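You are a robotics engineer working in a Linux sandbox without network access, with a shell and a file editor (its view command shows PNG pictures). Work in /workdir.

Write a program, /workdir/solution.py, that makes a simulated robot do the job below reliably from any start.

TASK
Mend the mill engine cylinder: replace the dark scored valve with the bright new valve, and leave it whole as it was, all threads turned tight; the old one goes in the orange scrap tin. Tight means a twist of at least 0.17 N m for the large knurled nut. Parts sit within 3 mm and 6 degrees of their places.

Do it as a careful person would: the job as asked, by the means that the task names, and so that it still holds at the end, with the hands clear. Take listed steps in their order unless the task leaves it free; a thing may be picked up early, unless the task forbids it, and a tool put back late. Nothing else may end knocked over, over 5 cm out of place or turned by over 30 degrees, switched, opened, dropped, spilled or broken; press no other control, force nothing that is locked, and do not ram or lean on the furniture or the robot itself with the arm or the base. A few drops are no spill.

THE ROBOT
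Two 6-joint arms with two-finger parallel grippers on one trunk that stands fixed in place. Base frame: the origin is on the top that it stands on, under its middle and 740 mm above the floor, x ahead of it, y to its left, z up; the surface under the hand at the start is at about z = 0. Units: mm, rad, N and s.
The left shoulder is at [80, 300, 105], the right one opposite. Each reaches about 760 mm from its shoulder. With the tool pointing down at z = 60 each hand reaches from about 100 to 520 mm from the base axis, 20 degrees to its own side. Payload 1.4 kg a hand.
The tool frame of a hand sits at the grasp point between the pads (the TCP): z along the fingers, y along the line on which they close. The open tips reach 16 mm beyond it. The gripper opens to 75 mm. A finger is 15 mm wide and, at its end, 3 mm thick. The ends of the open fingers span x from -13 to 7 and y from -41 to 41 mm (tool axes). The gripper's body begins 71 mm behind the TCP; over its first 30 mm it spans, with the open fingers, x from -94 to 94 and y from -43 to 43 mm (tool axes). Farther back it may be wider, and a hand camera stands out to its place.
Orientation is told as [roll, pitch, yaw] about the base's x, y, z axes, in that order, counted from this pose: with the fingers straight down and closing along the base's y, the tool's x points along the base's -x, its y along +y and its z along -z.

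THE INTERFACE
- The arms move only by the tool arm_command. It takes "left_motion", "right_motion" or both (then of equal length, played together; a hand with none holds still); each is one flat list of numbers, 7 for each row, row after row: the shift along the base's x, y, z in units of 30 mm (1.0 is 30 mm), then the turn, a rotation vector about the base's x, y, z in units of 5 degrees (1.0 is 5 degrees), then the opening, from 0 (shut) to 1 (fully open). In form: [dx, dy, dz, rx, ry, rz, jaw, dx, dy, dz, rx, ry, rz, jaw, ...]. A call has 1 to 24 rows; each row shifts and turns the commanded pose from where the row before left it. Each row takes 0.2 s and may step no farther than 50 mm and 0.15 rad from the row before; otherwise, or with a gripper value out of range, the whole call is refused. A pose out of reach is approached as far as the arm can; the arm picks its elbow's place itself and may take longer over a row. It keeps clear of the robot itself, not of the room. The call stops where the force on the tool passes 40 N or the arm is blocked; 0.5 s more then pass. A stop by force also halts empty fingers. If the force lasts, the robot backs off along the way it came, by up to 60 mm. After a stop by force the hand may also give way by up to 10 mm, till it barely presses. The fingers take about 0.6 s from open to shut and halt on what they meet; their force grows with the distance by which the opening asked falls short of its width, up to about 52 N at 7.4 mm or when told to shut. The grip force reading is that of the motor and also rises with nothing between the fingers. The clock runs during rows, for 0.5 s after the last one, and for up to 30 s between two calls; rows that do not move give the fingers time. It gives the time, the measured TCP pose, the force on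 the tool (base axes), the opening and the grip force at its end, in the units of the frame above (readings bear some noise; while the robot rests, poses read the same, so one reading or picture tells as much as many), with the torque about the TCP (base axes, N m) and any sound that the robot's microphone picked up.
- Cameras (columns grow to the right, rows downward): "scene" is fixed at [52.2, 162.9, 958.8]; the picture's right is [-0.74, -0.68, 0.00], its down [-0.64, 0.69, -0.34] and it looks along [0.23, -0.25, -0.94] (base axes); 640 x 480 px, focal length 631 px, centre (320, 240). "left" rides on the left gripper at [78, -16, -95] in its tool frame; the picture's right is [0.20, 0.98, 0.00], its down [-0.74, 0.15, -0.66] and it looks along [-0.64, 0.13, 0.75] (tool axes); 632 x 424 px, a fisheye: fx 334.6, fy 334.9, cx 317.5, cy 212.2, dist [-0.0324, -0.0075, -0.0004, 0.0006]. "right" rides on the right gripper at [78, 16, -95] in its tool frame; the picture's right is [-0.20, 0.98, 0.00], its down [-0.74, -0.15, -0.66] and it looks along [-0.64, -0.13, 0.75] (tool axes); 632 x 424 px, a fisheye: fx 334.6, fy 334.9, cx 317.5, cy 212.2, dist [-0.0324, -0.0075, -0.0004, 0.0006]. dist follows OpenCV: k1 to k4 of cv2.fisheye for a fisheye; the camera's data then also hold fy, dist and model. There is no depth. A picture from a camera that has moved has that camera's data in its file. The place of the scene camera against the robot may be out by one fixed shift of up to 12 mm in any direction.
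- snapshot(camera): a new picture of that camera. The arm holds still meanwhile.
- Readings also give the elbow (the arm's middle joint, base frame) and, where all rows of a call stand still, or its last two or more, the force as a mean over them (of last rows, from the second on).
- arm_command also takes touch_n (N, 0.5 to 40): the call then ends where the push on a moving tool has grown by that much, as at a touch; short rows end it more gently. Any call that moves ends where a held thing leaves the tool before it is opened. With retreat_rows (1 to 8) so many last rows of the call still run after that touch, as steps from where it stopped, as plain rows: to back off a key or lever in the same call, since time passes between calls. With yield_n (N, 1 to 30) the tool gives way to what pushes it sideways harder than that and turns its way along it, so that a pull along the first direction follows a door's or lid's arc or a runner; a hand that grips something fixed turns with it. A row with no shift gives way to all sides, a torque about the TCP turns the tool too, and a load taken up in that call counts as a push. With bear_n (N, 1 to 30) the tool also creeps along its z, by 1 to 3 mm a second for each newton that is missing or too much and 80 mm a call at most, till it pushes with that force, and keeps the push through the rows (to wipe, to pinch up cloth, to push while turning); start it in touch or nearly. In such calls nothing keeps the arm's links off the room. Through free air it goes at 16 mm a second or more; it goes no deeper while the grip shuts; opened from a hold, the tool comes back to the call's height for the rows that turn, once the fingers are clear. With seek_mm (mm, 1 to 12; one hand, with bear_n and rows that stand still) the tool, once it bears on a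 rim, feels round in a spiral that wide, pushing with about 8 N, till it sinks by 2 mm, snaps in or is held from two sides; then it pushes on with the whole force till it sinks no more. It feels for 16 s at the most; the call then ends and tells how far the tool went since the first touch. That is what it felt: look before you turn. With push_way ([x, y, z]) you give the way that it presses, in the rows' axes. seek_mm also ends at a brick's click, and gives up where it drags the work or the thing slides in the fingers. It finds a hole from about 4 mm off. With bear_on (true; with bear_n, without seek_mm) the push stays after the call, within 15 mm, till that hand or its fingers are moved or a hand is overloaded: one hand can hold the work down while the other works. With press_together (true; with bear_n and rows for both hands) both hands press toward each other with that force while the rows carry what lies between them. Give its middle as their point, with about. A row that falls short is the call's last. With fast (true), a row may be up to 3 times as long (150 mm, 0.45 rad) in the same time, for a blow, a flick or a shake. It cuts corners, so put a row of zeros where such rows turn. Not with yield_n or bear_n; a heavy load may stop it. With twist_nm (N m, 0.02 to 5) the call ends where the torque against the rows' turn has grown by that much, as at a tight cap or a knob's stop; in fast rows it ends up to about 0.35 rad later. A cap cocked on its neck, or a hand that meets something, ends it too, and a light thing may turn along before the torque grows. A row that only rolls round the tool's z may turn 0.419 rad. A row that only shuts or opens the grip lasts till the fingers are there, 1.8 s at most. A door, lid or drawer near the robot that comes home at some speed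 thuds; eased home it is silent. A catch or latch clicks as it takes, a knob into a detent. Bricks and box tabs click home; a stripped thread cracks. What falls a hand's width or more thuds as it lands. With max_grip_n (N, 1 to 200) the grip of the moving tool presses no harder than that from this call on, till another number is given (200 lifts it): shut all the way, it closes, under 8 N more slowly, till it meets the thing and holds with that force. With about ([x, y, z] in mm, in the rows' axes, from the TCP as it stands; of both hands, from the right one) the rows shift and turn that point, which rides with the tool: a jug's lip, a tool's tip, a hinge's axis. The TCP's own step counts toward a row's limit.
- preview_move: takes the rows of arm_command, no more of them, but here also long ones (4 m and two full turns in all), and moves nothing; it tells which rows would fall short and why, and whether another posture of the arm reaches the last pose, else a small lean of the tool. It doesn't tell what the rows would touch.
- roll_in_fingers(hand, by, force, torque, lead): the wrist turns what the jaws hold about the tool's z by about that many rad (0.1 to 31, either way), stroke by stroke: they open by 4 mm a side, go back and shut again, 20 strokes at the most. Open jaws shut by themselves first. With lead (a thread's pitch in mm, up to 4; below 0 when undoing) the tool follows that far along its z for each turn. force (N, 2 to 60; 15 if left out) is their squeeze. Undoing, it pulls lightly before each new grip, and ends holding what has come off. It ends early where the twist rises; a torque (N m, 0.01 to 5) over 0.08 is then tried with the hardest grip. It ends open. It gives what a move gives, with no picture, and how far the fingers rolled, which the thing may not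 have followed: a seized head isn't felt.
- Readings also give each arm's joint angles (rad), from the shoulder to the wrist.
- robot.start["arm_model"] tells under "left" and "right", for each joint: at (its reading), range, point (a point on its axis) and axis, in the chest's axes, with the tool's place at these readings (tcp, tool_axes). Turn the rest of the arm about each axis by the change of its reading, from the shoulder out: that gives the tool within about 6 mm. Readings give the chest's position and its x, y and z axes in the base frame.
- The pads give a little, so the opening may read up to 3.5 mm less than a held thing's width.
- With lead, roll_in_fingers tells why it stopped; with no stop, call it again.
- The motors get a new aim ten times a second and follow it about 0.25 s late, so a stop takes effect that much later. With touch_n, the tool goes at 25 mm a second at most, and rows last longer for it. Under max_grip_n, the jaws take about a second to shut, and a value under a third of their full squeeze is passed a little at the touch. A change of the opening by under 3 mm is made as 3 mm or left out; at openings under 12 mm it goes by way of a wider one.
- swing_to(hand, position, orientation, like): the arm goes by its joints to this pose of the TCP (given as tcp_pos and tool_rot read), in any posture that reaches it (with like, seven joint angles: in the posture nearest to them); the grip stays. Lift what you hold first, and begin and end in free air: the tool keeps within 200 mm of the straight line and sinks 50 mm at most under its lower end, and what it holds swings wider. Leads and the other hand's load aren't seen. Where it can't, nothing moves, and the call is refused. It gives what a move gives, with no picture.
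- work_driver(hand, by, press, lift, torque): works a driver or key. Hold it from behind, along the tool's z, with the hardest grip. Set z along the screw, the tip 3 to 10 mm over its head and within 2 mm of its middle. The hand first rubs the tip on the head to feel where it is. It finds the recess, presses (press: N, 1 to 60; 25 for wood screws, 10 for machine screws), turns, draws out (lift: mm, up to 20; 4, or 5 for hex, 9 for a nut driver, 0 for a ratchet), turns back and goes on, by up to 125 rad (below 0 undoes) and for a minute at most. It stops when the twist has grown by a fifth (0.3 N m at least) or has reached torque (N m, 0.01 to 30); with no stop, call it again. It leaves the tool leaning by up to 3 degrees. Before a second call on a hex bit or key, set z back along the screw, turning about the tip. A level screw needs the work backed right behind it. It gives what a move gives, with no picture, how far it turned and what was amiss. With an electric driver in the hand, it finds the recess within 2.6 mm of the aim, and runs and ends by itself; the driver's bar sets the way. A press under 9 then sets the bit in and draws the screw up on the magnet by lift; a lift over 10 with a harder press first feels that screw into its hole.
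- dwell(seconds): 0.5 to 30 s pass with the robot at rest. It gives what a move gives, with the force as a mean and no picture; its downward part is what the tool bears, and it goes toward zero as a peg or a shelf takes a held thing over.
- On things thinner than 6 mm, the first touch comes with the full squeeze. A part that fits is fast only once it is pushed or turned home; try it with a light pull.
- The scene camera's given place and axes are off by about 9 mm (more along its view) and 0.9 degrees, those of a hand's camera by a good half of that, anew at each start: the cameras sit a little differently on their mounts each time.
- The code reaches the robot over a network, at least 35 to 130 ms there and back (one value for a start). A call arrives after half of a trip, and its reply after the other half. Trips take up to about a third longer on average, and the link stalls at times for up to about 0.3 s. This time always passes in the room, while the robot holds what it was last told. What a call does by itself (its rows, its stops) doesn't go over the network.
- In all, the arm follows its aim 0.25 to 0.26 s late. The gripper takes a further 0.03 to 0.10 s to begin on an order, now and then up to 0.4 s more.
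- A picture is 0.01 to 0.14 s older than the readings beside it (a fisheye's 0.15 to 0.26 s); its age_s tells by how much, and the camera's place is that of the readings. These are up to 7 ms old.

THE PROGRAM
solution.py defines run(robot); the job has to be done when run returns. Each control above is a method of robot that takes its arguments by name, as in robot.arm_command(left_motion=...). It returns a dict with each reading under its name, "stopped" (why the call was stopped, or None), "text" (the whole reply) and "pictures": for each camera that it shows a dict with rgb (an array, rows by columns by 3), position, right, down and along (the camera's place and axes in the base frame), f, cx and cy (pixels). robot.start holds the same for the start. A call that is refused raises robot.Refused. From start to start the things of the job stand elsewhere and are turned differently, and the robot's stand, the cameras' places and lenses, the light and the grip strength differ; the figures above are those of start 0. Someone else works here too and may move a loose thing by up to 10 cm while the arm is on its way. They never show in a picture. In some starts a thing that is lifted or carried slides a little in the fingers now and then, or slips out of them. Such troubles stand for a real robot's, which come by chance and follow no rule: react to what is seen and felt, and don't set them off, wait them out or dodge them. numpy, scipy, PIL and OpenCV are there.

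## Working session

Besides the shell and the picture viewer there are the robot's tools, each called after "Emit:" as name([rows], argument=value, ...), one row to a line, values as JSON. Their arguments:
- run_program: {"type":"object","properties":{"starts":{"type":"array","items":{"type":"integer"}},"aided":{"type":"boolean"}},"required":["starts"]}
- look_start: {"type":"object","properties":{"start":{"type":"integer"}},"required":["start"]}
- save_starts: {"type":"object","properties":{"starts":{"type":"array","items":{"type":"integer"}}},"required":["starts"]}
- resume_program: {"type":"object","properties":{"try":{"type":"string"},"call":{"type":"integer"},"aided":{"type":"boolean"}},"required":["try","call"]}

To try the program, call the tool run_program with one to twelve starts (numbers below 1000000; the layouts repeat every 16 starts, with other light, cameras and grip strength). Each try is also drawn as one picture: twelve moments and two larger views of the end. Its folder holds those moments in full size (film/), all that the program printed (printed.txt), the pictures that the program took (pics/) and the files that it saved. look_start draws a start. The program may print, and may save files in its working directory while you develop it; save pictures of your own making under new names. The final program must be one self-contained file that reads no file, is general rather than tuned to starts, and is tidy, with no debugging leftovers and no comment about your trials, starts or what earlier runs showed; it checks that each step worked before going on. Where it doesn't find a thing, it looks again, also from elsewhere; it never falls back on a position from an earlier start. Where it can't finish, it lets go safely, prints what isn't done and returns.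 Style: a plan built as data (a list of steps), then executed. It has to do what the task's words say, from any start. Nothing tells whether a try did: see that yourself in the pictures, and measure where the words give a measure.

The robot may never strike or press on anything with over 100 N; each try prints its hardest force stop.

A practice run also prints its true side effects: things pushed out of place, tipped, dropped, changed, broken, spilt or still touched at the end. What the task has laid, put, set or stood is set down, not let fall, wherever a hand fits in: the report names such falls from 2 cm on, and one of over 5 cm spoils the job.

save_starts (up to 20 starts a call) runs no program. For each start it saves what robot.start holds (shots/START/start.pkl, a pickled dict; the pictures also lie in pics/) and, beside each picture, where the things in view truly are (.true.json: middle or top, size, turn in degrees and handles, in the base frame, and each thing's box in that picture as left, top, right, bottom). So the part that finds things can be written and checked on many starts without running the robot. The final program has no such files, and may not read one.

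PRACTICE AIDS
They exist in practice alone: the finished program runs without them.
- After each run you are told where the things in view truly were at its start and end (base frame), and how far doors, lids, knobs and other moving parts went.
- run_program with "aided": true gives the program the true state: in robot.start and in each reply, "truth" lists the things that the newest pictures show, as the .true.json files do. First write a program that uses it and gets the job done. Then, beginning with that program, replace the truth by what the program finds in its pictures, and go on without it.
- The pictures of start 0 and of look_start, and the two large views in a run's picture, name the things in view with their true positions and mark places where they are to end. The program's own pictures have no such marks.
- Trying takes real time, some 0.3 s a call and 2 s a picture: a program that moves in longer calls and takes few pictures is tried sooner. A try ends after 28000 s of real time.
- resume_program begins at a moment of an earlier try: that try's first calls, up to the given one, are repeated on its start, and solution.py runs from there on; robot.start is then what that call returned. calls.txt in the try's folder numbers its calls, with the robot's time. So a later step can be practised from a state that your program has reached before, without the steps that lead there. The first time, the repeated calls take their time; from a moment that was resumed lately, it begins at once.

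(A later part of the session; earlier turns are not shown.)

```bash
cd /workdir/dev; cat src/40_calib.py src/50_arm.py
```

```text
def calibrate_mount(shots, mount):
    """The camera's true frame in the tool's, from the fingers' outlines in shots of (view, gap)."""
    def outline(gap):
        points, tangents = [], []
        for side in (-1, 1):
            corners = (FINGER + (0, gap / 2, 0)) * (1, side, 1)
            for a, b, count, first, last in FINGER_EDGES:
                points.append(corners[a] + np.outer(np.linspace(first, last, count), corners[b] - corners[a]))
                tangents.append(np.tile(side * unit(corners[b] - corners[a]), (count, 1)))
        return np.vstack(points), np.vstack(tangents)

    shifts = np.array(list(itertools.product(np.arange(-15, 15.1, 1.5), repeat=3)))
    scores = np.zeros(len(shifts))
    for view, gap in shots:
        points, tangents = outline(gap)
        normals = view.across(inverse(mount), points, tangents)[1]
        pixels = view.pixels(place(inverse(mount), points - shifts[:, None]))
        grey = cv2.GaussianBlur(view.grey, (0, 0), 1.5)
        rise = view.sample(grey, pixels + 2.5 * normals) - view.sample(grey, pixels - 2.5 * normals)
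        scores += np.clip(rise, -0.3, 0.3).mean(axis=1)
    sights = [(view, lambda _, edges=outline(gap): edges) for view, gap in shots]
    fits = [fit_edges(sights, lambda values: [inverse(nudged(mount, values))] * len(shots), [4] * 3 + [0.3 * DEG] * 3,
                      8, np.r_[shift, 0, 0, 0], brighter=True) for shift in shifts[np.argsort(-scores)[:4]]]
    best = max(fits, key=lambda fit: fit.agree)
    return nudged(mount, best.values), best.agree


# ---------------------------------------------------------------- arms


class Trouble(Exception):
    """A step did not work out."""


def hand_pose(position, yaw, pitch=0.0):
    """The fingers down at position and turned by yaw; pitch lifts the camera's side."""
    return pose(position, turn((0, 0, yaw)) @ turn((0, pitch, 0)) @ DOWN)


class Arm:
    """One arm. Its poses are in the cylinder's frame: the motors' readings, corrected by what pictures have shown."""

    JOINTS = [0, 1, 3, 4, 5, 6]
    FRICTION = np.array([5, 10, 7, 7, 6, 8]) * 1e-3

    def __init__(self, robot, side):
        self.robot, self.side = robot, side
        model, chest = robot.start["arm_model"][side], np.array(robot.start["chest position"]).round()
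        self.home = np.array(model["at"])[self.JOINTS]
        self.limits = np.array(model["range"])[self.JOINTS]
        self.pivots = np.array(model["point"])[self.JOINTS] + chest
        self.axes = unit(np.array(model["axis"])[self.JOINTS])
        self.home_pose = pose(model["tcp"] + chest, Rotation.from_matrix(np.transpose(model["tool_axes"])).as_matrix())
        self.root, self.offsets, self.sag, self.jaw = np.eye(4), np.zeros(6), np.zeros(6), 1.0
        self.held, self.grip, self.calibrated = None, None, False
        self.take(robot.start, lost_aim=True)
        self.mount = inverse(self.forward(self.joints)) @ View(robot.start["pictures"][side]).frame

    def forward(self, joints, with_jacobian=False):
        """The tool's pose in the robot's own frame."""
        frame, pivots, axes = np.eye(4), [], []
        for pivot, axis, angle in zip(self.pivots, self.axes, joints - self.home):
            pivots.append(place(frame, pivot))
            axes.append(frame[:3, :3] @ axis)
            link = turn(axis * angle)
            frame = frame @ pose(pivot - link @ pivot, link)
        frame = frame @ self.home_pose
        if not with_jacobian:
            return frame
        return frame, np.vstack([np.cross(axes, frame[:3, 3] - np.array(pivots)).T, np.transpose(axes)])

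    def backward(self, goal, seed=None):
        """The joint angles for a pose in the robot's own frame, or None."""
        if seed is None:
            seed = self.home.copy()
            bearing = np.arctan2(*(goal[:2, 3] - self.pivots[0, :2])[::-1])
            seed[0] = bearing * np.sign(self.axes[0, 2])
            seed[5] = wrapped(np.arctan2(-goal[0, 1], goal[1, 1]) - bearing) * np.sign(self.axes[5, 2])
        joints, scale = np.array(seed, float), np.array([1, 1, 1, 200, 200, 200])
        for _ in range(20):
            frame, jacobian = self.forward(joints, True)
            miss, jacobian = step_between(frame, goal) * scale, jacobian * scale[:, None]
            if length(miss) < 0.005:
                return joints
            change = np.linalg.solve(jacobian.T @ jacobian + 4 * np.eye(6), jacobian.T @ miss)
            joints += change * min(1, 0.4 / np.abs(change).max())
        return None

    def tool_at(self, joints):
        return self.root @ self.forward(joints + self.offsets)

    @property
    def tool(self):
        return self.tool_at(self.joints)

    @property
    def base(self):
        return place(self.root, self.pivots[0] * (1, 1, 0))

    def bearing(self, position):
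        return np.arctan2(position[1] - self.base[1], position[0] - self.base[0])

    def solve(self, goal, seed=None):
        """The joint readings at a pose, and how near the nearest of them comes to its end (below 0: past it)."""
        joints = self.backward(inverse(self.root) @ goal, seed)
        if joints is None:
            return None, -1.0
        joints = joints - self.offsets
        return joints, float(np.minimum(joints - self.limits[:, 0], self.limits[:, 1] - joints).min())

    def reaches(self, goal, slack=0.03):
        return goal is not None and self.solve(goal)[1] > slack

    def leaning(self, goal, slack=0.04):
        """The pose itself or, where that is too high or too far, with the fingers leaning outward; else None."""
        bearing, lean = self.bearing(goal[:3, 3]), 0.0
        while lean < 42 * DEG:
            leant = nudged(goal, np.array([0, 0, 0, np.sin(bearing), -np.cos(bearing), 0]) * lean)
            lack = slack - self.solve(leant)[1]
            if lack < 0:
                return leant
            lean += np.clip(0.7 * lack, 0.005, 0.15)
        return None

    def joints_for(self, goal, seed=None):
        joints, slack = (None, -1.0) if goal is None else self.solve(goal, seed)
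        if slack < -0.08:
            raise Trouble(f"the {self.side} hand cannot reach its goal")
        return joints

    def heading(self, tool):
        """The yaw of a hand's pose, counted within half a turn of the arm's bearing."""
        bearing = self.bearing(tool[:3, 3])
        return bearing + wrapped(yaw_of(tool[:3, :3] @ DOWN) - bearing)

    def lifted(self, goal, height):
        return self.leaning(shifted(goal, UP * height), 0.015)

    def take(self, reply, lost_aim=False):
        """Takes in the readings of a reply."""
        def reading(name):
            return np.array(reply[f"{self.side}_{name}"], float)
        read = pose(reading("tcp_pos"), Rotation.from_euler("xyz", reading("tool_rot")).as_matrix() @ DOWN)
        rounded = reading("joint angles")[self.JOINTS]
        joints = self.backward(read, rounded)
        self.joints = rounded if joints is None else joints
        self.gap, self.grip_force = float(reading("finger_gap")), float(reading("gripper_force"))
        self.force, self.torque = reading("ft_force"), reading("torque")
        if lost_aim:
            self.aim = self.joints + self.sag

    def play(self, path, **options):
        """Sends the aim along a list of joint angles. Tells whether the call ran to its end."""
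        largest = np.array([45, 0.14]) * (3 if options.get("fast") else 1)
        aims, rows = [self.aim], []
        for joints in path:
            start, joints = aims[-1], np.clip(joints, self.limits[:, 0] + 0.004, self.limits[:, 1] - 0.004)
            size = np.linalg.norm(step_between(self.forward(start), self.forward(joints)).reshape(2, 3), axis=1)
            count = int((size / largest).max()) + 1
            for k in range(1, count + 1):
                aims.append(start + (joints - start) * k / count)
                step = step_between(self.forward(aims[-2]), self.forward(aims[-1]))
                rows.append([*(step[:3] / 30), *(step[3:] / (5 * DEG)), self.jaw])
        for first in range(0, len(rows), 24):
            motion = np.ravel(rows[first:first + 24]).tolist()
            reply = self.robot.arm_command(**{f"{self.side}_motion": motion}, **options)
            self.aim = aims[min(first + 24, len(rows))]
            cut_short = bool(reply["stopped"]) or "out of reach" in reply["text"]
            self.take(reply, lost_aim=cut_short or "bear_n" in options)
            if self.held and self.gap < self.held.extent(self.grip[1, :3]) * 2 - 6:
                part, self.held = self.held, None
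                part.frame, part.sure = self.tool @ self.grip, False
                raise Trouble(f"the {part.name} slipped out of the fingers")
            if cut_short:
                return False
        return True

    def follow(self, path, **options):
        """Moves along a list of joint angles, leading each joint by its friction."""
        aims, before, lead = [], self.joints, self.aim - self.joints - self.sag
        for joints in path:
            change = joints - before
            lead = np.where(np.abs(change) > 1.5e-3, self.FRICTION * np.sign(change), lead)
            lead = np.clip(lead, -self.FRICTION, self.FRICTION)
            aims.append(joints + lead + self.sag)
            before = joints
        return self.play(aims, **options)

    def slide(self, goal, pace=12.0):
        """A straight move, at pace mm a row."""
        self.joints_for(goal, self.joints)
        start, path = self.tool, [self.joints]
        step = step_between(start, goal)
        count = int(max(1, np.ceil(length(step[:3]) / pace), np.ceil(length(step[3:]) / 0.1)))
        for k in range(1, count + 1):
            path.append(self.joints_for(nudged(start, step * k / count), path[-1]))
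        if not self.follow(path[1:]):
            raise Trouble(f"the {self.side} hand was stopped on its way")

    def settle(self, goal, within=0.7, tries=6):
        """Works the joints up to a pose close by, against their friction and the load."""
        wanted = self.joints_for(goal, self.joints)
        for _ in range(tries):
            miss = step_between(self.tool, goal)
            if length(miss[:3]) < within and length(miss[3:]) < within * DEG:
                break
            error = wanted - self.joints
            way = np.sign(error)
            aim = way * np.maximum(way * (self.aim + 0.8 * error), way * (wanted + self.sag) + 0.6 * self.FRICTION)
            aim = np.where(np.abs(error) > 1e-3, aim, self.aim)
            self.play([self.aim + np.clip(aim - self.aim, -0.03, 0.03)])
            lag = self.aim - self.joints
            self.sag = np.clip(self.sag, lag - 1.4 * self.FRICTION, lag + 1.4 * self.FRICTION)
        return length(step_between(self.tool, goal)[:3])

    def set_jaw(self, gap, relax=False, **options):
        """Opens or shuts the fingers; with relax, the arm stops pushing on what it touches."""
        self.jaw = float(np.clip(gap / 75, 0, 1))
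        self.play([self.joints + self.sag if relax else self.aim], **options)

    def snap(self):
        """A picture of the hand's camera, taken at rest."""
        view = View(self.robot.snapshot(camera=self.side)["pictures"][self.side])
        view.frame = self.tool @ self.mount
        view.covers = [(gripper_shape(self.gap), inverse(self.mount), 1.5)]
        return view
```

```bash
cd /workdir/dev; cat src/60_things.py src/65_pose.py src/70_bench.py src/75_find.py
```

```text
# ---------------------------------------------------------------- the things of the job
# Places are told in the cylinder's frame: its origin is on the table under the valve, x points to the piston rod.

BOARD_TOP, PORT_FACE, STUD_TOP, STUD_X = 12.0, 82.0, 123.0, 29.0
BOARD = ((-270, -70, 0), (270, 180, BOARD_TOP))
TIN_INSIDE = (48, 33)
BASE_PLATE = ((-77.8, -51.8, BOARD_TOP), (77.8, 51.8, 26.3))


def is_mat(view):
    return (view.red < -0.07) & (view.yellow > 0.01)


def is_wood(view):
    return (np.abs(view.red - 0.15) < 0.09) & (np.abs(view.yellow - 0.25) < 0.11)


def is_blue(view):
    return view.red + view.yellow < -0.33


def is_brass(view):
    return (view.yellow > 0.37) & (view.red < 0.22 + 0.25 * view.yellow)


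def is_bronze(view):
    return (view.yellow > 0.12) & (np.abs(view.red - 0.25) < 0.15) & (view.grey < 4.75)


def is_steel(view):
    return np.hypot(view.red - 0.01, view.yellow - 0.01) < 0.1


def is_orange(view):
    return (view.red > 0.42) & (view.yellow > 0.22)


def cylinder_shape():
    shape = Shape().box(*BASE_PLATE).join(Shape(6).box(*BOARD)).oblong(39, 25, PORT_FACE)
    shape.solid(list(itertools.product((-39, 39), (-25, 25), (26, PORT_FACE))))
    shape.rod((46.8, 0, 55.6), 8.7, 9.5, 0, ends=(1,)).rod((56.3, 0, 55.6), 3, 20, 0, ends=())
    for side in (-1, 1):
        shape.rod((46.8 * side, 0, 55.6), 25.7, -6.1 * side, 0)
        shape.rod((STUD_X * side, 0, PORT_FACE), 2.7, STUD_TOP - PORT_FACE, ends=())
    return shape


def slab_shape(half_height, chamfer=0.0, window=None):
    shape, corners = Shape(), []
    for side in (-1, 1):
        for inset, z in ((chamfer, half_height), (0, half_height - chamfer)):
            corners += itertools.product((inset - 39, 39 - inset), (inset - 25, 25 - inset), (z * side,))
        shape.oblong(39, 25, (half_height - chamfer) * side)
        for x in (-STUD_X, STUD_X):
            shape.join(Shape(2).circle(np.array((x, 0, half_height * side)), 3.6))
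        if window:
            shape.oblong(*window, half_height * side)
    return shape.solid(corners)


def nut_shape():
    shape = Shape(2).rod((0, 0, -4.8), 12.28, 11.3)
    return shape.circle(np.array((0, 0, 6.5)), 3.2).circle(np.array((0, 0, -4.8)), 3.2)


def valve_shape():
    shape = Shape(2).box((-11.8, -10.8, -8.3), (11.8, 10.8, 3.3))
    return shape.box((2.8, -10.3, 3.3), (7.9, 10.3, 8.5)).box((-7.9, -10.3, 3.3), (-2.8, 10.3, 8.5))


def tin_shape():
    shape = Shape(4).solid(list(itertools.product((-55, 55), (-40, 40), (-11, 11))))
    for side in (-1, 1):
        shape.line((-44, 40 * side, 11), (44, 40 * side, 11)).line((55 * side, -29, 11), (55 * side, 29, 11))
        shape.line((-44, 40 * side, -11), (44, 40 * side, -11)).line((55 * side, -29, -11), (55 * side, 29, -11))
    return shape


class Part:
    """A loose thing. Its frame sits at its middle; seat is that frame when the part is in its place.

    It looks the same after each of turns equal turns about its z. ups are the axes that may point up as it lies.
    grip_depth is how far beyond the TCP its middle is held, and mouth the height at which it meets its guide.
    """

    def __init__(self, name, shape, half, colour, ups, seat=None, grip_depth=12.5, mouth=None, turns=2):
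        self.name, self.shape, self.half, self.colour = name, shape, np.array(half, float), colour
        self.ups, self.turns, self.grip_depth, self.mouth = np.array(ups, float), turns, grip_depth, mouth
        self.seat = self.frame = None if seat is None else pose(seat)
        self.fitted = self.sure = seat is not None
        self.radius = length(self.half[:2]) if turns == 2 else half[0]
        self.boxes, self.missed, self.settings = [(-self.half, self.half)], [], 0

    def copies(self, frame):
        return [frame @ flat(0, 0, 0, 2 * np.pi * k / self.turns) for k in range(self.turns)]

    def extent(self, direction):
        """How far the part reaches from its middle along a direction in its own frame."""
        if self.turns == 2:
            return float(np.abs(direction) @ self.half)
        return float(length(direction[:2]) * self.radius + abs(direction[2]) * self.half[2])


def make_parts():
    x, y, z = np.eye(3)
    parts = [Part(f"{end} nut", nut_shape(), (12.3, 12.3, 6.5), is_brass, (z, x), (stud, 0, 118.5), 12.0, 129.5, 12)
             for end, stud in (("rear", -STUD_X), ("front", STUD_X))]
    parts += [Part("plate", slab_shape(5, 0.5), (39, 25, 5), is_steel, (z,), (0, 0, 107), 12.5, 128.0),
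              Part("chest", slab_shape(10, window=(17.8, 16.2)), (39, 25, 10), is_blue, (z, y), (0, 0, 92), 9.5, 133.0),
              Part("tin", tin_shape(), (55, 40, 11), is_orange, (z,))]
    parts += [Part(name, valve_shape(), (12, 11, 8.5), colour, (z, -z, x, y), (0, 0, 90.5), 12.5, 93.5)
              for name, colour in (("old valve", is_bronze), ("new valve", is_brass))]
    parts = {part.name: part for part in parts}
    parts["new valve"].frame, parts["new valve"].fitted, parts["new valve"].sure = None, False, False
    parts["tin"].boxes = [((-55, -40, -11), (55, 40, -7)), ((-55, -40, -11), (-49, 40, 11)), ((49, -40, -11), (55, 40, 11)),
                          ((-55, -40, -11), (55, -34, 11)), ((-55, 34, -11), (55, 40, 11))]
    return parts


# ---------------------------------------------------------------- how a loose part lies


def edge_maps(view, centre, size, blur):
    """For eight directions, how much each pixel of a patch looks like an edge that runs that way."""
    patch = view.sample(view.ink, np.stack(np.meshgrid(*[np.arange(-size, size + 1)] * 2), axis=-1) + centre)
    right, down = cv2.Sobel(patch, -1, 1, 0) / 4, cv2.Sobel(patch, -1, 0, 1) / 4
    maps = []
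    for angle in np.arange(8) * np.pi / 8:
        across, along = (np.sqrt(((right * np.cos(a) + down * np.sin(a)) ** 2).mean(axis=2))
                         for a in (angle, angle + np.pi / 2))
        strength = np.clip((across - 1.2 * along - 0.015) / 0.11, 0, 1).astype(np.float32)
        maps.append(cv2.GaussianBlur(cv2.dilate(strength, np.ones((3, 3))) if blur > 1 else strength, (0, 0), blur))
    return np.array(maps)


class Patch:
    """The part of a picture round a point, for trying out many poses of a shape."""

    def __init__(self, view, position, radius, slack, blur):
        self.view, self.back = view, inverse(view.frame)
        self.scale = view.focal[0] / length(place(self.back, position))
        self.centre, self.slack = view.project(position).round(), int(slack * self.scale)
        self.size = int(1.5 * radius * self.scale) + self.slack + 8
        self.maps = edge_maps(view, self.centre, self.size, blur)
        self.windows = np.lib.stride_tricks.sliding_window_view(self.maps, (2 * self.slack + 1,) * 2, axis=(1, 2))

    def support(self, shape, frame):
        """How many millimetres of the shape's edges are borne out, less those that aren't, and at what shift."""
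        seen = self.back @ frame
        points, tangents = self.view.edges(shape, seen)
        if len(points) < 4:
            return 0.0, np.zeros(3)
        pixels, normals = self.view.across(seen, points, tangents)
        weights = shape.spacing * np.linalg.norm(np.cross(unit(points - inverse(seen)[:3, 3]), tangents), axis=1)
        way = np.round(np.arctan2(normals[:, 1], normals[:, 0]) * 8 / np.pi).astype(int) % 8
        column, row = np.clip(np.round(pixels - self.centre) + self.size - self.slack, 0,
                              2 * (self.size - self.slack)).astype(int).T
        scores = np.tensordot(weights, self.windows[way, row, column], 1) - 0.3 * weights.sum()
        at = np.unravel_index(scores.argmax(), scores.shape)
        rays = self.view.rays([self.centre, self.centre + np.array(at[::-1]) - self.slack])
        return float(scores[at]), (rays[1] - rays[0]) * length(seen[:3, 3])


# ---------------------------------------------------------------- keeping track


def spot_cylinder(view):
    """The likeliest frame of the cylinder, by the colours of the board and the mat round it, and how well it fits."""
    cell = 6.0
    x, y = np.meshgrid(np.arange(-250, 900, cell), np.arange(-750, 750, cell), indexing="ij")

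    def from_above(image, z):
        points = np.stack([x, y, np.full_like(x, z)], axis=-1)
        pixels = view.project(points)
        ahead = (points - view.frame[:3, 3]) @ view.frame[:3, 2] > 0
        return view.sample(image.astype(np.float32), pixels) * (view.inside(pixels) & ahead)

    wood, mat = from_above(is_wood(view), BOARD_TOP), from_above(is_mat(view), BOARD_TOP)
    blue = from_above(is_blue(view) - 0.5 * (is_wood(view) | is_mat(view)), 70)
    around = np.stack(np.meshgrid(*[np.arange(-60, 61) * cell] * 2, [0], indexing="ij"), axis=-1)[:, :, 0]
    best = (-np.inf, None)
    for yaw in np.arange(0, 360, 3) * DEG:
        u, v = np.moveaxis(around @ turn((0, 0, yaw)), -1, 0)[:2]
        beyond = np.maximum(np.abs(u) - 270, np.abs(v - 55) - 125)
        base = (np.abs(u) < 78) & (np.abs(v) < 52)
        board, rim, body = (beyond < 0) & ~base, (beyond > 0) & (beyond < 40), (np.abs(u) < 45) & (np.abs(v) < 35)
        layers = ((wood, 1.0 * board - rim - 2.0 * base), (mat, 1.0 * rim - board - base), (blue, 8.0 * body))
        score = sum(cv2.filter2D(image, -1, weights.astype(np.float32), borderType=cv2.BORDER_CONSTANT)
                    for image, weights in layers) / board.sum()
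        at = np.unravel_index(score.argmax(), score.shape)
        if score[at] > best[0]:
            best = (float(score[at]), flat(x[at], y[at], 0, yaw))
    return best[1], best[0]


class Bench:
    """The arms and the things, as far as the pictures have shown them.

    A Kalman filter holds the steady error of each joint's reading and where the cylinder stands.
    """

    PASSING_ERROR = np.array([3, 2.5, 2.5, 2.5, 2.5, 2.5]) * 1e-3

    def __init__(self, robot):
        self.robot, self.parts = robot, make_parts()
        self.arms = [Arm(robot, "left"), Arm(robot, "right")]
        self.cylinder, self.clutter = cylinder_shape(), []
        self.state, self.doubt, self.main = np.zeros(15), None, None

    def assume_cylinder(self, frame):
        self.state[12:] = frame[0, 3], frame[1, 3], yaw_of(frame)
        self.doubt = np.diag(np.r_[[0.022] * 12, 18, 18, 2.5 * DEG] ** 2)
        self.spread_state()

    def spread_state(self):
        for k, arm in enumerate(self.arms):
            arm.root = inverse(flat(self.state[12], self.state[13], 0, self.state[14]))
            arm.offsets = self.state[6 * k:6 * k + 6].copy()

    def landmarks(self):
        shape = Shape().join(self.cylinder)
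        for part in self.parts.values():
            if part.fitted:
                shape.join(part.shape, part.frame)
        return shape

    def covers(self, view, part, skin):
        """What may stand in front of a part in a picture."""
        back = inverse(view.frame)
        return [(self.cylinder, back, skin)] + [(other.shape, back @ other.frame, skin) for other in self.parts.values()
                                                if other.frame is not None and other is not part and other.name != "tin"
                                                and all(other is not arm.held for arm in self.arms)]

    def overview(self):
        """A picture of the fixed camera, with its place set right by the board and the cylinder."""
        view = View(self.robot.snapshot(camera="scene")["pictures"]["scene"])
        told = self.arms[0].root @ view.frame
        fit = fit_edges([(view, functools.partial(view.edges, self.landmarks()))],
                        lambda values: [inverse(nudged(told, values))], [10] * 3 + [0.8 * DEG] * 3)
        view.frame = nudged(told, fit.values) if fit.agree > 0.25 else told
        view.agree = fit.agree
        return view

    def look(self, arm):
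        """Takes a picture, and learns from it how a held part sits and where the hand truly is."""
        view = arm.snap()
        if arm.held:
            self.see_held(arm, view)
            view.covers.append((arm.held.shape, inverse(arm.mount) @ arm.grip, 1.5))
        view.agree = self.see_landmarks(arm, view)
        return view

    def see_held(self, arm, view):
        """Finds how the held part sits. That it has slid far or turned is believed only if that fits clearly better."""
        sights = [(view, functools.partial(view.edges, arm.held.shape))]
        fits = [fit_edges(sights, lambda values: [inverse(arm.mount) @ nudged(arm.grip, values)],
                          [shift, 0.3 * shift, shift, tilt * DEG / 4, tilt * DEG, tilt * DEG / 4])
                for shift, tilt in ((1, 0.2), (2.5, 3), (6, 10))]
        fit = fits[np.argmax([fit.agree - 0.06 * k for k, fit in enumerate(fits)])]
        if fit.agree > 0.35:
            arm.grip = nudged(arm.grip, fit.values)
        view.held_agree = fit.agree

    def see_landmarks(self, arm, view):
        own = slice(6 * self.arms.index(arm), 6 * self.arms.index(arm) + 6)
        edges = functools.partial(view.edges, self.landmarks())
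        for widen in (1.0, 3.0):
            root = np.linalg.cholesky(self.doubt)

            def frames_of(values):
                state = self.state + root @ values[:15]
                tool = arm.forward(arm.joints + state[own] + values[15:])
                return [inverse(tool @ arm.mount) @ flat(state[12], state[13], 0, state[14])]

            spread = np.r_[np.ones(15), self.PASSING_ERROR * widen]
            fit = fit_edges([(view, edges)], frames_of, spread)
            if fit.agree > 0.35 and fit.count > 20:
                doubt = np.linalg.inv(0.3 * fit.information + np.diag(spread ** -2.0))[:15, :15]
                self.state = self.state + root @ fit.values[:15]
                self.doubt = root @ doubt @ root.T
                self.spread_state()
                arm.offsets += fit.values[15:]
                view.frame = arm.tool @ arm.mount
                return fit.agree
        return 0.0


# ---------------------------------------------------------------- finding loose parts


def ground(bench, points, part):
    """The height of the surface on which a part would lie at these points."""
    top = max([PORT_FACE] + [slab.seat[2, 3] + slab.half[2] for slab in map(bench.parts.get, ("chest", "plate"))
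                             if slab.fitted and slab is not part])
    height, tin = np.zeros(np.shape(points)[:-1]), bench.parts["tin"]
    for low, high in (BOARD, BASE_PLATE, ((-39, -25), (39, 25, top))):
        height[np.all((points[..., :2] > low[:2]) & (points[..., :2] < high[:2]), axis=-1)] = high[2]
    if tin.sure and part is not tin:
        height[np.all(np.abs(place(inverse(tin.frame), points)[..., :2]) < TIN_INSIDE, axis=-1)] = tin.frame[2, 3] - 7
    return height


def spots(bench, view, part):
    """Places at which a picture shows a blob of the part's colour and size, as (score, position), best first."""
    cell = 2.5
    points = np.stack(np.meshgrid(np.arange(-480, 480, cell), np.arange(-400, 195, cell), [0], indexing="ij"), -1)[:, :, 0]
    points[..., 2] = ground(bench, points, part) + part.half[2]
    local = place(inverse(view.frame), points)
    likeness = np.where(is_mat(view) | is_wood(view), 0, 0.3) + 0.7 * part.colour(view)
    likeness = view.sample(likeness.astype(np.float32), view.pixels(local))
    some = likeness > 0
    likeness[some] *= view.clear(local[some], bench.covers(view, part, 2.5))
    inner, outer = (cv2.GaussianBlur(likeness, (0, 0), k * part.radius / cell) for k in (0.45, 1.2))
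    score = 2 * (inner - outer)
    peaks = (score > 0.12) & (score >= cv2.dilate(score, np.ones((int(3 * part.radius / cell),) * 2)))
    return sorted(zip(score[peaks], points[peaks]), key=lambda spot: -spot[0])


def resting_axes(part, leaning):
    """The ways in which a part may lie: flat on a face, or else leaning on something."""
    leans = [np.eye(3)] if not leaning else [turn(tilt * DEG * np.array([np.cos(way), np.sin(way), 0]))
                                             for tilt in (20, 36) for way in np.arange(8) * np.pi / 4]
    for up in part.ups:
        upright = turn(np.cross(up, UP) * np.pi / 2) if up[2] == 0 else np.diag([1, up[2], up[2]])
        for yaw in np.arange(0, 360 / part.turns if up[2] else 360, 15 if leaning else 7.5):
            yield from (lean @ turn((0, 0, yaw * DEG)) @ upright for lean in leans)


def nearest_to_rays(views, points, guess):
    """The point nearest to the rays from the cameras through these points, held weakly to a guess."""
    matrix, pull = 0.02 * np.eye(3), 0.02 * guess
    for view, point in zip(views, points):
        ray = unit(point - view.frame[:3, 3])
        across = np.eye(3) - np.outer(ray, ray)
        matrix, pull = matrix + across, pull + across @ point
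    return np.linalg.solve(matrix, pull)


def colour_share(view, part, frame):
    """How much of the part's picture at this frame has its colour, and how much shows the bare table."""
    grid = np.array(list(itertools.product(np.linspace(-0.65, 0.65, 7), repeat=3))) * part.half
    points = place(inverse(view.frame) @ frame, grid)
    pixels = view.pixels(points[view.clear(points)]).round().astype(int)
    if len(pixels) < 20:
        return 0.0, 1.0
    own = part.colour(view)[pixels[:, 1], pixels[:, 0]]
    return own.mean(), ((is_mat(view) | is_wood(view))[pixels[:, 1], pixels[:, 0]] & ~own).mean()


def fit_part(bench, views, part, frame, shift, tilt, slip=1.5):
    """Lays a part's edges on those in the views. The cameras of all but the last may be out of place by slip."""
    def frames_of(values):
        errors = [*values[6:].reshape(-1, 3), np.zeros(3)]
        return [inverse(shifted(view.frame, error)) @ nudged(frame, values[:6]) for view, error in zip(views, errors)]

    sights = [(view, functools.partial(view.edges, part.shape, covers=bench.covers(view, part, 0.5))) for view in views]
    yaw = 0.01 if part.turns > 2 and abs(frame[2, 2]) > 0.9 else 4
    fit = fit_edges(sights, frames_of, [shift, shift, 0.7 * shift, tilt * DEG, tilt * DEG, yaw * DEG]
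                    + [slip] * (3 * len(views) - 3))
    return nudged(frame, fit.values[:6]), fit


def work_out_pose(bench, views, part, positions):
    """How a part lies that shows near these positions in these views, and how well that is borne out."""
    patches = [Patch(view, position, part.radius, 4 + 0.3 * part.radius, 1.5) for view, position in zip(views, positions)]
    results = []
    for leaning in (False, True) if part.radius < 20 else (False,):
        guesses = []
        for axes in resting_axes(part, leaning):
            scores, shifts = zip(*[patch.support(part.shape, pose(position, axes))
                                   for patch, position in zip(patches, positions)])
            guesses.append((sum(scores), axes, np.add(positions, shifts)))
        tried = []
        for _, axes, points in sorted(guesses, key=lambda guess: -guess[0]):
            if len(tried) < 6 and all(length(turn_vector(copy[:3, :3].T @ other)) > 20 * DEG
                                      for other in tried for copy in part.copies(pose(axes=axes))):
                tried.append(axes)
                rest = np.r_[points[-1, :2], ground(bench, points[-1], part) + part.extent(axes[2])]
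                frame, fit = fit_part(bench, views, part, pose(nearest_to_rays(views, points, rest), axes), 2,
                                      8 if leaning else 0.7)
                results.append(((fit.agree - 0.3) * fit.count * (0.9 if leaning else 1), fit.agree, frame))
    _, agree, frame = max(results, key=lambda result: result[0])
    return frame, agree


def levelled(frame, within=7 * DEG):
    """The frame set flat on its nearest face, if it is nearly so."""
    axis = np.abs(frame[2, :3]).argmax()
    lean = np.cross(frame[:3, axis] * np.sign(frame[2, axis]), UP)
    if length(lean) > np.sin(within):
        return frame.copy()
    return nudged(frame, np.r_[0, 0, 0, unit(lean) * np.arcsin(length(lean))])


def lies_flat(frame):
    return np.abs(frame[2, :3]).max() > 0.9999


def sits_in_place(part, frame):
    """Whether a part at this frame is on its seat or, if it is a nut, on its stud."""
    if part.seat is None:
        return False
    miss = step_between(part.seat, nearest_copy(part, frame, part.seat))
    if part.turns > 2:
        return length(miss[:2]) < 3.5 and abs(miss[2] - 3) < 6
    return length(miss[:2]) < 2.5 and abs(miss[2]) < 2 and length(miss[3:]) < 4.5 * DEG


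def nearest_copy(part, frame, like):
    return min(part.copies(frame), key=lambda copy: length(step_between(copy, like)[3:]))
```

```bash
cd /workdir/dev; cat src/80_moves.py; sed -n 1,150p src/85_handling.py
```

```text
# ---------------------------------------------------------------- moving clear of things

HOVER = 45.0
CYLINDER_BOXES = (((-48, -28, 24), (48, 28, PORT_FACE)), ((48, -9, 46), (80, 9, 66)),
                  ((-32, -3, PORT_FACE), (-26, 3, STUD_TOP)), ((26, -3, PORT_FACE), (32, 3, STUD_TOP)))


def finger_points(gap):
    rims = np.array([[(6.2, 0, 15.5), (6.2, 3, 15.5), (-6.6, 0, 15.5), (-6.6, 3, 15.5)],
                     [(6.2, 1, -11), (6.2, 7.5, -11), (-30, 1, -11), (-30, 7.5, -11)],
                     [(6.2, 2, -55), (6.2, 24, -50), (-70, 3, -55), (-70, 24, -55)]])
    points = np.vstack([np.linspace(rims[0], rims[1], 4), np.linspace(rims[1], rims[2], 5)[1:]]).reshape(-1, 3)
    return np.vstack([(points + (0, gap / 2, 0)) * (1, side, 1) for side in (-1, 1)])


def body_balls(arm, tool):
    """The middles and radii of balls that fill the gripper's body, the camera and the wrist."""
    balls = [(x, y, -78, 17) for x in (-78, -55, -32, -9) for y in (-45, -15, 15, 45)]
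    balls += [(40, 0, -108, 14), (*(arm.mount[:3, 3] + (6, 0, -6)), 22), (-44, 0, -120, 40), (-44, 0, -160, 45)]
    middles, radii = place(tool, np.array(balls)[:, :3]), np.array(balls)[:, 3]
    sideways = unit(np.cross(UP, middles[-1] - arm.base))
    outward = unit(np.cross(tool[:3, 2], sideways))
    motors = middles[-1] + [55 * outward, 75 * np.cross(outward, sideways)]
    return np.vstack([middles, motors]), np.r_[radii, 50, 55]


class Room:
    """The boxes that a hand has to keep clear of."""

    def __init__(self, bench, arm, without=None):
        self.arm, origin = arm, np.eye(4)
        self.boxes = [(origin, (-900, -900, -50), (900, 900, 0)), (origin, *BOARD), (origin, *BASE_PLATE)]
        self.boxes += [(origin, *box) for box in CYLINDER_BOXES]
        self.boxes.append((pose((0, 205, 0), turn((-25 * DEG, 0, 0))), (-360, 0, -20), (300, 150, 300)))
        self.boxes += [(arm.root, (-50, -50, 0), (50, 50, 90)), (arm.root, (-150, -30, 0), (20, 30, 900))]
        self.boxes += [(pose(arm.base), (-45, -45, 0), (45, 45, 130))]
        self.boxes += [(pose(other.base), (-80, -80, 0), (80, 80, 500)) for other in bench.arms if other is not arm]
        self.boxes += [(pose(spot), (-20, -20, 0), (20, 20, 25)) for spot in bench.clutter]
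        for part in bench.parts.values():
            if part.frame is not None and part is not arm.held and part is not without:
                if part.sure:
                    self.boxes += [(part.frame, *box) for box in part.boxes]
                elif part.frame[2, 3] < 50:
                    reach = np.array([part.radius, part.radius, part.half[2] + 4])
                    self.boxes.append((pose(part.frame[:3, 3]), -reach, reach))

    def stacked(self):
        frames, lows, highs = map(np.array, zip(*self.boxes))
        return frames[:, :3, :3], frames[:, None, :3, 3], lows[:, None], highs[:, None]

    def distance(self, points):
        axes, origins, lows, highs = self.stacked
        local = (points - origins) @ axes
        beyond = np.maximum(lows - local, local - highs)
        return (np.linalg.norm(np.maximum(beyond, 0), axis=-1) + np.minimum(beyond.max(axis=-1), 0)).min(axis=0)

    def finger_room(self, tool, gap):
        return float(self.distance(place(tool, finger_points(gap))).min())

    def body_room(self, tool):
        middles, radii = body_balls(self.arm, tool)
        return float((self.distance(middles) - radii).min())

    def hand_room(self, tool):
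        """The room round the hand as it is now, with what it holds."""
        room = min(self.finger_room(tool, self.arm.gap), self.body_room(tool))
        if self.arm.held:
            points = np.array(list(itertools.product((-1, 0, 1), repeat=3))) * self.arm.held.half
            room = min(room, self.distance(place(tool @ self.arm.grip, points)).min())
        return room

    def opening(self, tool, width):
        """The widest useful opening with which the hand can come down to a pose and grip there, or None."""
        if self.body_room(tool) < 5 or self.finger_room(tool, width) < 1.5:
            return None
        above = [self.arm.lifted(tool, height) for height in (15, 30, HOVER)]
        if not self.arm.reaches(tool, 0.015) or any(stop is None for stop in above):
            return None
        for gap in (width + 18, width + 9):
            if all(self.finger_room(stop, gap) > 1.5 and self.body_room(stop) > 5 for stop in [tool] + above):
                return gap
        return None


def joint_line(first, last):
    count = int(np.abs(last - first).max() / 0.09 + 1)
    return list(np.linspace(first, last, count + 1)[1:])


def tucked(arm, bearing):
    """A pose of the hand high over everything, near the arm's own foot."""
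    return hand_pose(arm.base + (210 * np.cos(bearing), 210 * np.sin(bearing), 250), bearing, -27 * DEG)


def routes(arm, goal):
    """Ways to a pose, the quickest first, as lists of joint angles: up, perhaps by way of high poses, and down."""
    def column(end, joints):
        stops = (arm.leaning(shifted(end, UP * height)) for height in range(20, 200 - int(end[2, 3]), 20))
        return [joints] + [arm.joints_for(stop) for stop in itertools.takewhile(lambda stop: stop is not None, stops)]

    def duration(route):
        return np.linalg.norm(np.diff(route, axis=0) * (1, 1, 1, 0.5, 0.5, 0.3), axis=1).sum()

    ups, downs = column(arm.tool, arm.joints), column(goal, arm.joints_for(goal))
    upright = [arm.leaning(hand_pose((*end[:2, 3], 165), arm.heading(end))) for end in (arm.tool, goal)]
    upright = [arm.joints_for(stop) for stop in upright if stop is not None]
    high = [np.r_[arm.joints_for(tucked(arm, arm.bearing(end[:3, 3])))[:5], stops[-1][5]]
            for end, stops in ((arm.tool, ups), (goal, downs))]
    byways = ([], upright[:1], upright[1:], upright, high[:1], high[1:], high)
    return sorted((ups[:i + 1] + byway + downs[j::-1] for byway in byways
                   for i in range(len(ups)) for j in range(len(downs))), key=duration)


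def travel(bench, arm, goal):
    """Takes the hand to a pose, clear of whatever is in the way."""
    arm.joints_for(goal)
    room = Room(bench, arm)
    room.boxes += [(other.tool, (-100, -65, -230), (100, 65, 16)) for other in bench.arms if other is not arm]
    ends = [(end, room.hand_room(end)) for end in (arm.tool, goal)]

    def spare_at(tool):
        steps = [(step_between(tool, end), there) for end, there in ends]
        needed = min(there - 2 + 0.25 * length(step[:2]) + 10 * length(step[3:]) for step, there in steps)
        return room.hand_room(tool) - min(18.0, needed)

    @functools.cache
    def spare_on(first, last):
        return min(spare_at(arm.tool_at(joints)) for joints in joint_line(np.array(first), np.array(last)))

    spare, best = -10.0, None
    for route in routes(arm, goal):
        legs = list(itertools.pairwise(map(tuple, route)))
        if spare < 0 and all(spare_on(*leg) > spare + 0.5 for leg in legs):
            spare, best = min(spare_on(*leg) for leg in legs), route
    if best is None:
        raise Trouble(f"the {arm.side} hand has no free way")
    if not arm.follow([joints for leg in itertools.pairwise(best) for joints in joint_line(*leg)] + best[-1:]):
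        raise Trouble(f"the {arm.side} hand was stopped on its way")


def calibrate(bench, arm):
    """Finds how the hand's camera sits, from pictures of the fingers."""
    for distance, height in ((170, 100), (230, 130), (200, 80)):
        spot = hand_pose(arm.pivots[0] * (1, 1, 0) + (distance, 0, height), 0, 25 * DEG)
        travel(bench, arm, arm.root @ spot)
        shots = []
        for gap in (75, 22, 45):
            arm.set_jaw(gap)
            shots.append((arm.snap(), arm.gap))
        mount, agree = calibrate_mount(shots, arm.mount)
        if agree > 0.55:
            arm.mount, arm.calibrated = mount, True
            return
    raise Trouble(f"the {arm.side} camera does not show the fingers")


def retire(bench, arm):
    """Takes a hand up and out of the way."""
    rest = arm.root @ hand_pose(arm.pivots[0] * (1, 1, 0) + (200, 0, 370), 0, -62 * DEG)
    if length(step_between(arm.tool, rest)[:3]) > 30:
        travel(bench, arm, rest)


def engage(bench, arm):
    """Makes an arm the working one."""
    for other in bench.arms:
        if other is not arm:
            retire(bench, other)
    if not arm.calibrated:
        calibrate(bench, arm)
        if arm is not bench.main:
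            look_round(bench, arm, 70 * unit(arm.base), (0, -0.7, 0.7))


def look_round(bench, arm, above, turns):
    """Pictures of the cylinder from high up, with the hand turned this way and that."""
    views = []
    for yaw in arm.bearing(above) + np.array(turns):
        travel(bench, arm, arm.leaning(hand_pose((*above[:2], 165), yaw)))
        views.append(bench.look(arm))
    return views


# ---------------------------------------------------------------- looking at parts


def note_frame(bench, arm, part, frame):
    """Takes in where a loose part was seen. If it lies flat, its height tells that of the hand."""
    part.frame, part.sure = levelled(frame), True
    error = frame[2, 3] - ground(bench, frame[:3, 3], part) - part.extent(part.frame[2, :3])
    if lies_flat(part.frame) and abs(error) < 7:
        part.frame[2, 3] -= error
        arm.offsets -= np.linalg.solve(arm.forward(arm.joints, True)[1], np.r_[UP * error, 0, 0, 0])


def watch(bench, arm, part, shift=3.0, tilt=1.0):
    """Takes a picture and brings the frame of a part in view up to date. Gives the frame as it was measured."""
    view = bench.look(arm)
    frame, fit = fit_part(bench, [view], part, part.frame, shift, tilt if lies_flat(part.frame) else max(tilt, 3.0))
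    if fit.agree < 0.38 or fit.count < 12 or colour_share(view, part, frame)[1] > 0.45:
        part.sure = part.fitted
        raise Trouble(f"the {part.name} is not where it should be")
    if not part.fitted:
        note_frame(bench, arm, part, frame)
    return frame


def viewpoints(bench, arm, part, position):
    """Poses of the hand from which its camera sees a place well, the nearest first, each with its yaw."""
    room, solid = Room(bench, arm), bench.landmarks()
    back = unit((arm.base - position) * (1, 1, 0)) * max(0.0, length(arm.base[:2] - position[:2]) - 500)
    for height in np.array([42, 62, 90, 120]) + max(20.0, 0.6 * part.radius):
        for turned in (-45, 45, -20, 20, -70, 70, -95, 95):
            yaw = arm.bearing(position) + turned * DEG
            tool = arm.leaning(hand_pose(position + back + UP * height, yaw))
            if tool is not None and room.hand_room(tool) > 15:
                if not solid.hides((tool @ arm.mount)[:3, 3], position[None] + UP * 5, 1).any():
                    yield tool, yaw


def inspect(bench, part, position):
    """Looks for a part near a place from two sides. Gives the arm that found it there, or None."""
    arm = bench.main
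    if length(arm.base[:2] - position[:2]) > 490 + part.radius:
        arm = min(bench.arms, key=lambda arm: length(arm.base[:2] - position[:2]))
    engage(bench, arm)
    if not arm.held and arm.gap < 65:
        arm.set_jaw(75)
    views, positions, yaws = [], [], []
    for _ in range(4):
        choices = (choice for choice in viewpoints(bench, arm, part, position)
                   if all(abs(choice[1] - yaw) > 60 * DEG for yaw in yaws))
        tool, yaw = next(choices, (None, None))
        if tool is None:
            break
        travel(bench, arm, tool)
        view = bench.look(arm)
        near = [(score - length(spot - position) / 300, spot) for score, spot in spots(bench, view, part)
                if score > 0.3 and length(spot - position) < 130]
        if not near:
            return None
        spot = max(near, key=lambda choice: choice[0])[1]
        if length(spot - position) > 15 + 0.3 * part.radius:
            views, positions, yaws = [], [], []
        else:
            views, positions, yaws = views + [view], positions + [spot], yaws + [yaw]
        position = spot
        if len(views) == 2:
            break
    if not views:
        return None
    frame, agree = work_out_pose(bench, views, part, positions)
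    if agree < 0.47 or max(colour_share(view, part, frame)[0] for view in views) < 0.2:
        return None
    rival = next((other for other in bench.parts.values()
                  if other.colour is part.colour and other.turns != part.turns and not other.fitted), None)
    if rival and work_out_pose(bench, views, rival, positions)[1] > agree + 0.05:
        return None
    note_frame(bench, arm, part, nearest_copy(part, frame, frame if part.frame is None else part.frame))
    part.fitted = sits_in_place(part, frame)
    return arm


def leads(bench, part):
    """Places worth a close look: where the part was last, then whatever wider pictures show."""
    def best(views, least):
        found = [spot for view in views for spot in spots(bench, view, part) if spot[0] > least]
        return [position for _, position in sorted(found, key=lambda spot: -spot[0] + length(spot[1] - last) / 900)[:3]]

    last = np.zeros(3) if part.frame is None else part.frame[:3, 3]
    if part.frame is not None:
        yield np.r_[last[:2], ground(bench, last, part) + part.half[2]]
    for arm in bench.arms:
        retire(bench, arm)
    yield from best([bench.overview()], 0.4)
    for arm in sorted(bench.arms, key=lambda arm: arm is not bench.main):
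        engage(bench, arm)
        yield from best(look_round(bench, arm, 0.45 * arm.base, (-1.6, -0.8, 0, 0.8, 1.6))
                        + look_round(bench, arm, np.zeros(3), (1.5, 0, -1.5)), 0.4)


def locate(bench, part):
    """Finds out where a part is and how it lies."""
    part.sure = part.fitted = False
    for position in leads(bench, part):
        if inspect(bench, part, position):
            return
    raise Trouble(f"the {part.name} is nowhere to be seen")


def line_up(bench, arm, goal_of, within, part=None):
    """Looks and corrects till the hand is at the pose that goal_of gives."""
    for _ in range(5):
        if part is None or part.fitted:
            bench.look(arm)
        else:
            watch(bench, arm, part)
        goal = goal_of()
        if goal is None:
            raise Trouble(f"the {arm.side} hand cannot reach its goal")
        miss = step_between(arm.tool, goal)
        if length(miss[:3]) < within and length(miss[3:]) < 1.5 * within * DEG:
            break
        if length(miss[:3]) > 4:
            arm.slide(goal, 6)
        arm.settle(goal, 0.7 * within, 4)
        if length(miss[:3]) < 2.5 * within:
            break
    if length(step_between(arm.tool, goal)[:3]) > 5:
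        raise Trouble(f"the {arm.side} hand is held up")


# ---------------------------------------------------------------- taking and setting down


def close_on(arm, part, width, force=200):
    arm.set_jaw(0, max_grip_n=force)
    if not -4 < arm.gap - width < 2.5:
        part.sure = part.fitted
        raise Trouble(f"the fingers did not close on the {part.name}")


def let_go(arm, spare=14):
    part, arm.held = arm.held, None
    if part:
        part.frame = arm.tool @ arm.grip
    arm.set_jaw(arm.gap + spare, relax=True)


def rise(arm, height, pace=10.0):
    arm.slide(arm.lifted(arm.tool, height), pace)
```

```bash
cd /workdir/dev; sed -n 150,340p src/85_handling.py
```

```text
    arm.slide(arm.lifted(arm.tool, height), pace)


def grips(part):
    """The ways to take a part as it lies, as its frames in the tool's; those with the hand most upright come first."""
    found = []
    sides = [hand_pose((0, 0, 0), yaw) for yaw in np.arange(0, 360, 90 if part.turns == 2 else 30) * DEG]
    for side in sides + [pose(axes=turn((way * np.pi / 2, 0, 0))) for way in (-1, 1)]:
        for pitch in np.arange(0, 360, 5) * DEG:
            axes = side[:3, :3] @ turn((0, pitch, 0))
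            upright = -part.frame[2, :3] @ axes[:, 2]
            if upright > np.cos(41 * DEG) and part.extent(axes[:, 1]) < 30:
                found += [(extra - 40 * upright, pose((0, 0, part.grip_depth + extra), axes.T)) for extra in (0, 2)]
    return [grip for _, grip in sorted(found, key=lambda choice: choice[0])]


def width_of(part, grip):
    return 2 * part.extent(grip[1, :3])


def grasp(bench, arm, part, grip):
    """Takes a part with this grip and lifts it clear."""
    def goal(height=0.0):
        return arm.lifted(part.frame @ inverse(grip), height)

    engage(bench, arm)
    part.missed.append(goal())
    arm.set_jaw(Room(bench, arm, part).opening(part.frame @ inverse(grip), width_of(part, grip)) or 75)
    travel(bench, arm, goal(HOVER))
    if part.fitted:
        bench.look(arm)
    else:
        watch(bench, arm, part, 4.0)
    arm.slide(goal(1.5 * part.half[2] + 6), 8)
    line_up(bench, arm, lambda: goal(1.5 * part.half[2] + 6), 2.0, part)
    arm.slide(goal(), 5)
    line_up(bench, arm, goal, 1.0, part)
    close_on(arm, part, width_of(part, grip))
    arm.held, arm.grip, part.missed = part, inverse(arm.tool) @ part.frame, []
    arm.grip[1, 3] = 0
    if part.fitted:
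        part.fitted = False
        draw_off(arm, part)
    else:
        rise(arm, HOVER)
    bench.look(arm)


def draw_off(arm, part):
    """Lifts the held part straight off its guide."""
    start, lift = arm.tool, part.mouth + 4 - (arm.tool @ arm.grip)[2, 3]
    for height in np.linspace(0, lift, int(np.ceil(lift / 12)) + 1)[1:]:
        arm.slide(arm.lifted(start, height), 4)
        arm.settle(arm.lifted(start, height), 1.2, 2)
    arm.slide(arm.lifted(start, lift + 12), 6)


def touch_down(arm, goal, most):
    """Lowers the hand towards goal and on, by most at the most, till something bears it. Gives its height over goal."""
    while arm.tool[2, 3] > goal[2, 3] - most:
        before = arm.tool[2, 3]
        arm.slide(shifted(goal, UP * (before - 4.5 - goal[2, 3])), 1.5)
        if before - arm.tool[2, 3] < 1.6:
            break
    return arm.tool[2, 3] - goal[2, 3]


def resting_tool(arm, part, grip, spot, axes):
    """The pose of a hand with these axes at which the part in its grip just rests on spot."""
    middle = spot + UP * part.extent((axes @ grip[:3, :3])[2])
    return pose(middle - axes @ grip[:3, 3], axes)


def put_down(bench, arm, spot_of, axes, holder=None):
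    """Sets the held part down on the point that spot_of gives, which may lie in a holder."""
    part = arm.held

    def goal(height=0.0):
        return arm.lifted(resting_tool(arm, part, arm.grip, spot_of(), axes), height)

    travel(bench, arm, goal(HOVER))
    if holder:
        watch(bench, arm, holder, 5.0)
    else:
        bench.look(arm)
    arm.slide(goal(4), 6)
    if touch_down(arm, goal(), 10) > 7:
        bench.clutter.append(spot_of())
        raise Trouble(f"something lies where the {part.name} was to go")
    let_go(arm)
    part.frame = levelled(part.frame, 50 * DEG)
    part.frame[2, 3] = spot_of()[2] + part.extent(part.frame[2, :3])
    arm.slide(arm.lifted(arm.tool, HOVER), 8)


def free_spots(bench, arms, part):
    """Points of the board and the mat with room for a part, handy for these arms, the best first."""
    points = np.array(list(itertools.product(np.arange(-250, 260, 10.0), np.arange(-190, 170, 10.0), [0])))
    points[:, 2] = ground(bench, points, part)
    room = Room(bench, arms[0], part)
    room.boxes = room.boxes[2:]
    score = np.minimum(room.distance(points + UP * 10) - part.radius, 28) - 0.04 * np.linalg.norm(points, axis=1)
    from_edge = np.abs(np.maximum(np.abs(points[:, 0]) - 270, np.abs(points[:, 1] - 55) - 125))
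    score += 12 * (points[:, 2] == BOARD_TOP) - 99 * (from_edge < part.radius + 8) - 99 * (points[:, 2] > BOARD_TOP)
    for arm in arms:
        away = np.linalg.norm(points[:, :2] - arm.base[:2], axis=1)
        score -= 0.12 * np.maximum(away - 320, 0) + 0.3 * np.maximum(210 - away, 0) + 99 * (away > 455)
    return points[np.argsort(-score)[:12]]


def set_aside(bench, arm):
    """Sets the held part down on a free spot, as it is held."""
    part, room = arm.held, Room(bench, arm)
    for spot in free_spots(bench, [arm], part):
        for turned in (0, 30, -30, 60, -60):
            axes = hand_pose(spot, arm.bearing((0, 0)) + turned * DEG)[:3, :3]
            axes = levelled(pose(axes=axes) @ arm.grip, 50 * DEG)[:3, :3] @ arm.grip[:3, :3].T
            if room.opening(shifted(resting_tool(arm, part, arm.grip, spot, axes), UP * 4), arm.gap):
                return put_down(bench, arm, lambda: spot, axes)
    raise Trouble(f"there is no free spot for the {part.name}")


def turns_to_go(part, up):
    """How many quarter turns a part needs to stand upright, once it has settled with up (in its own frame) on top."""
    if abs(up[2]) < np.abs(up[:2]).max():
        return 1
    return 2 if up[2] < 0 and part.ups[:, 2].min() < 0 else 0


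def misses_like(part, tool):
    """How often the part was missed with the hand about so."""
    steps = [step_between(tool, other) for other in part.missed]
    return sum(length(step[:3]) < 12 and length(step[3:]) < 18 * DEG for step in steps)


def relay(bench, part, receiver):
    """Moves a part to a free spot within the receiver's reach, tipping it as far towards upright as can be."""
    plans = []
    for arm in bench.arms:
        room, spot = Room(bench, arm, part), free_spots(bench, [arm, receiver], part)[0]
        hands = [hand_pose(spot, arm.bearing(spot) + turned * DEG, pitch * DEG)[:3, :3]
                 for turned in (90, -90, 60, -60, 0) for pitch in range(-40, 41, 5)]
        for grip in grips(part):
            tool = part.frame @ inverse(grip)
            if room.opening(tool, width_of(part, grip)):
                spare = min(room.finger_room(shifted(tool, UP * 6), width_of(part, grip) + 9), room.body_room(tool), 8)
                cost = 2 * grip[2, 3] - 3 * spare + 40 * misses_like(part, tool) + 50 * (arm is not receiver)
                for order, axes in enumerate(hands):
                    up = axes[2] @ grip[:3, :3]
                    off_flat = np.arccos(min(1.0, max(abs(up[2]), np.abs(up[:2]).max()))) / DEG
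                    slant = slant_of(tool) + slant_of(axes)
                    if off_flat < 26:
                        plans.append((cost + 100 * turns_to_go(part, up) + off_flat + 0.3 * slant + 0.1 * order,
                                      arm, room, spot, grip, axes))
    for _, arm, room, spot, grip, axes in sorted(plans, key=lambda plan: plan[0]):
        if room.opening(shifted(resting_tool(arm, part, grip, spot, axes), UP), width_of(part, grip)):
            grasp(bench, arm, part, grip)
            put_down(bench, arm, lambda: spot, axes)
            part.sure = False
            return
    raise Trouble(f"neither hand can take the {part.name}")


def fetch(bench, arm, part, suits):
    """Gets a part into a hand with a grip that suits, moving and turning it first if need be."""
    for other in bench.arms:
        if other.held and (other is not arm or other.held is not part or not suits(other.grip)):
            set_aside(bench, other)
    for _ in range(6):
        if arm.held:
            return
        if not part.sure:
            locate(bench, part)
        room = Room(bench, arm, part)
        usable = [grip for grip in grips(part)
                  if suits(grip) and room.opening(part.frame @ inverse(grip), width_of(part, grip))]
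        if usable:
            grasp(bench, arm, part, min(usable, key=lambda grip: awkwardness(arm, part, grip)))
        else:
            relay(bench, part, arm)
    if not arm.held:
        raise Trouble(f"the {part.name} cannot be got into the hand")


def awkwardness(arm, part, grip):
    tool = part.frame @ inverse(grip)
    roll = arm.solve(tool)[0][5]
    return slant_of(grip) + 3 * grip[2, 3] + 2 * abs(roll) + 8 * misses_like(part, tool)
```

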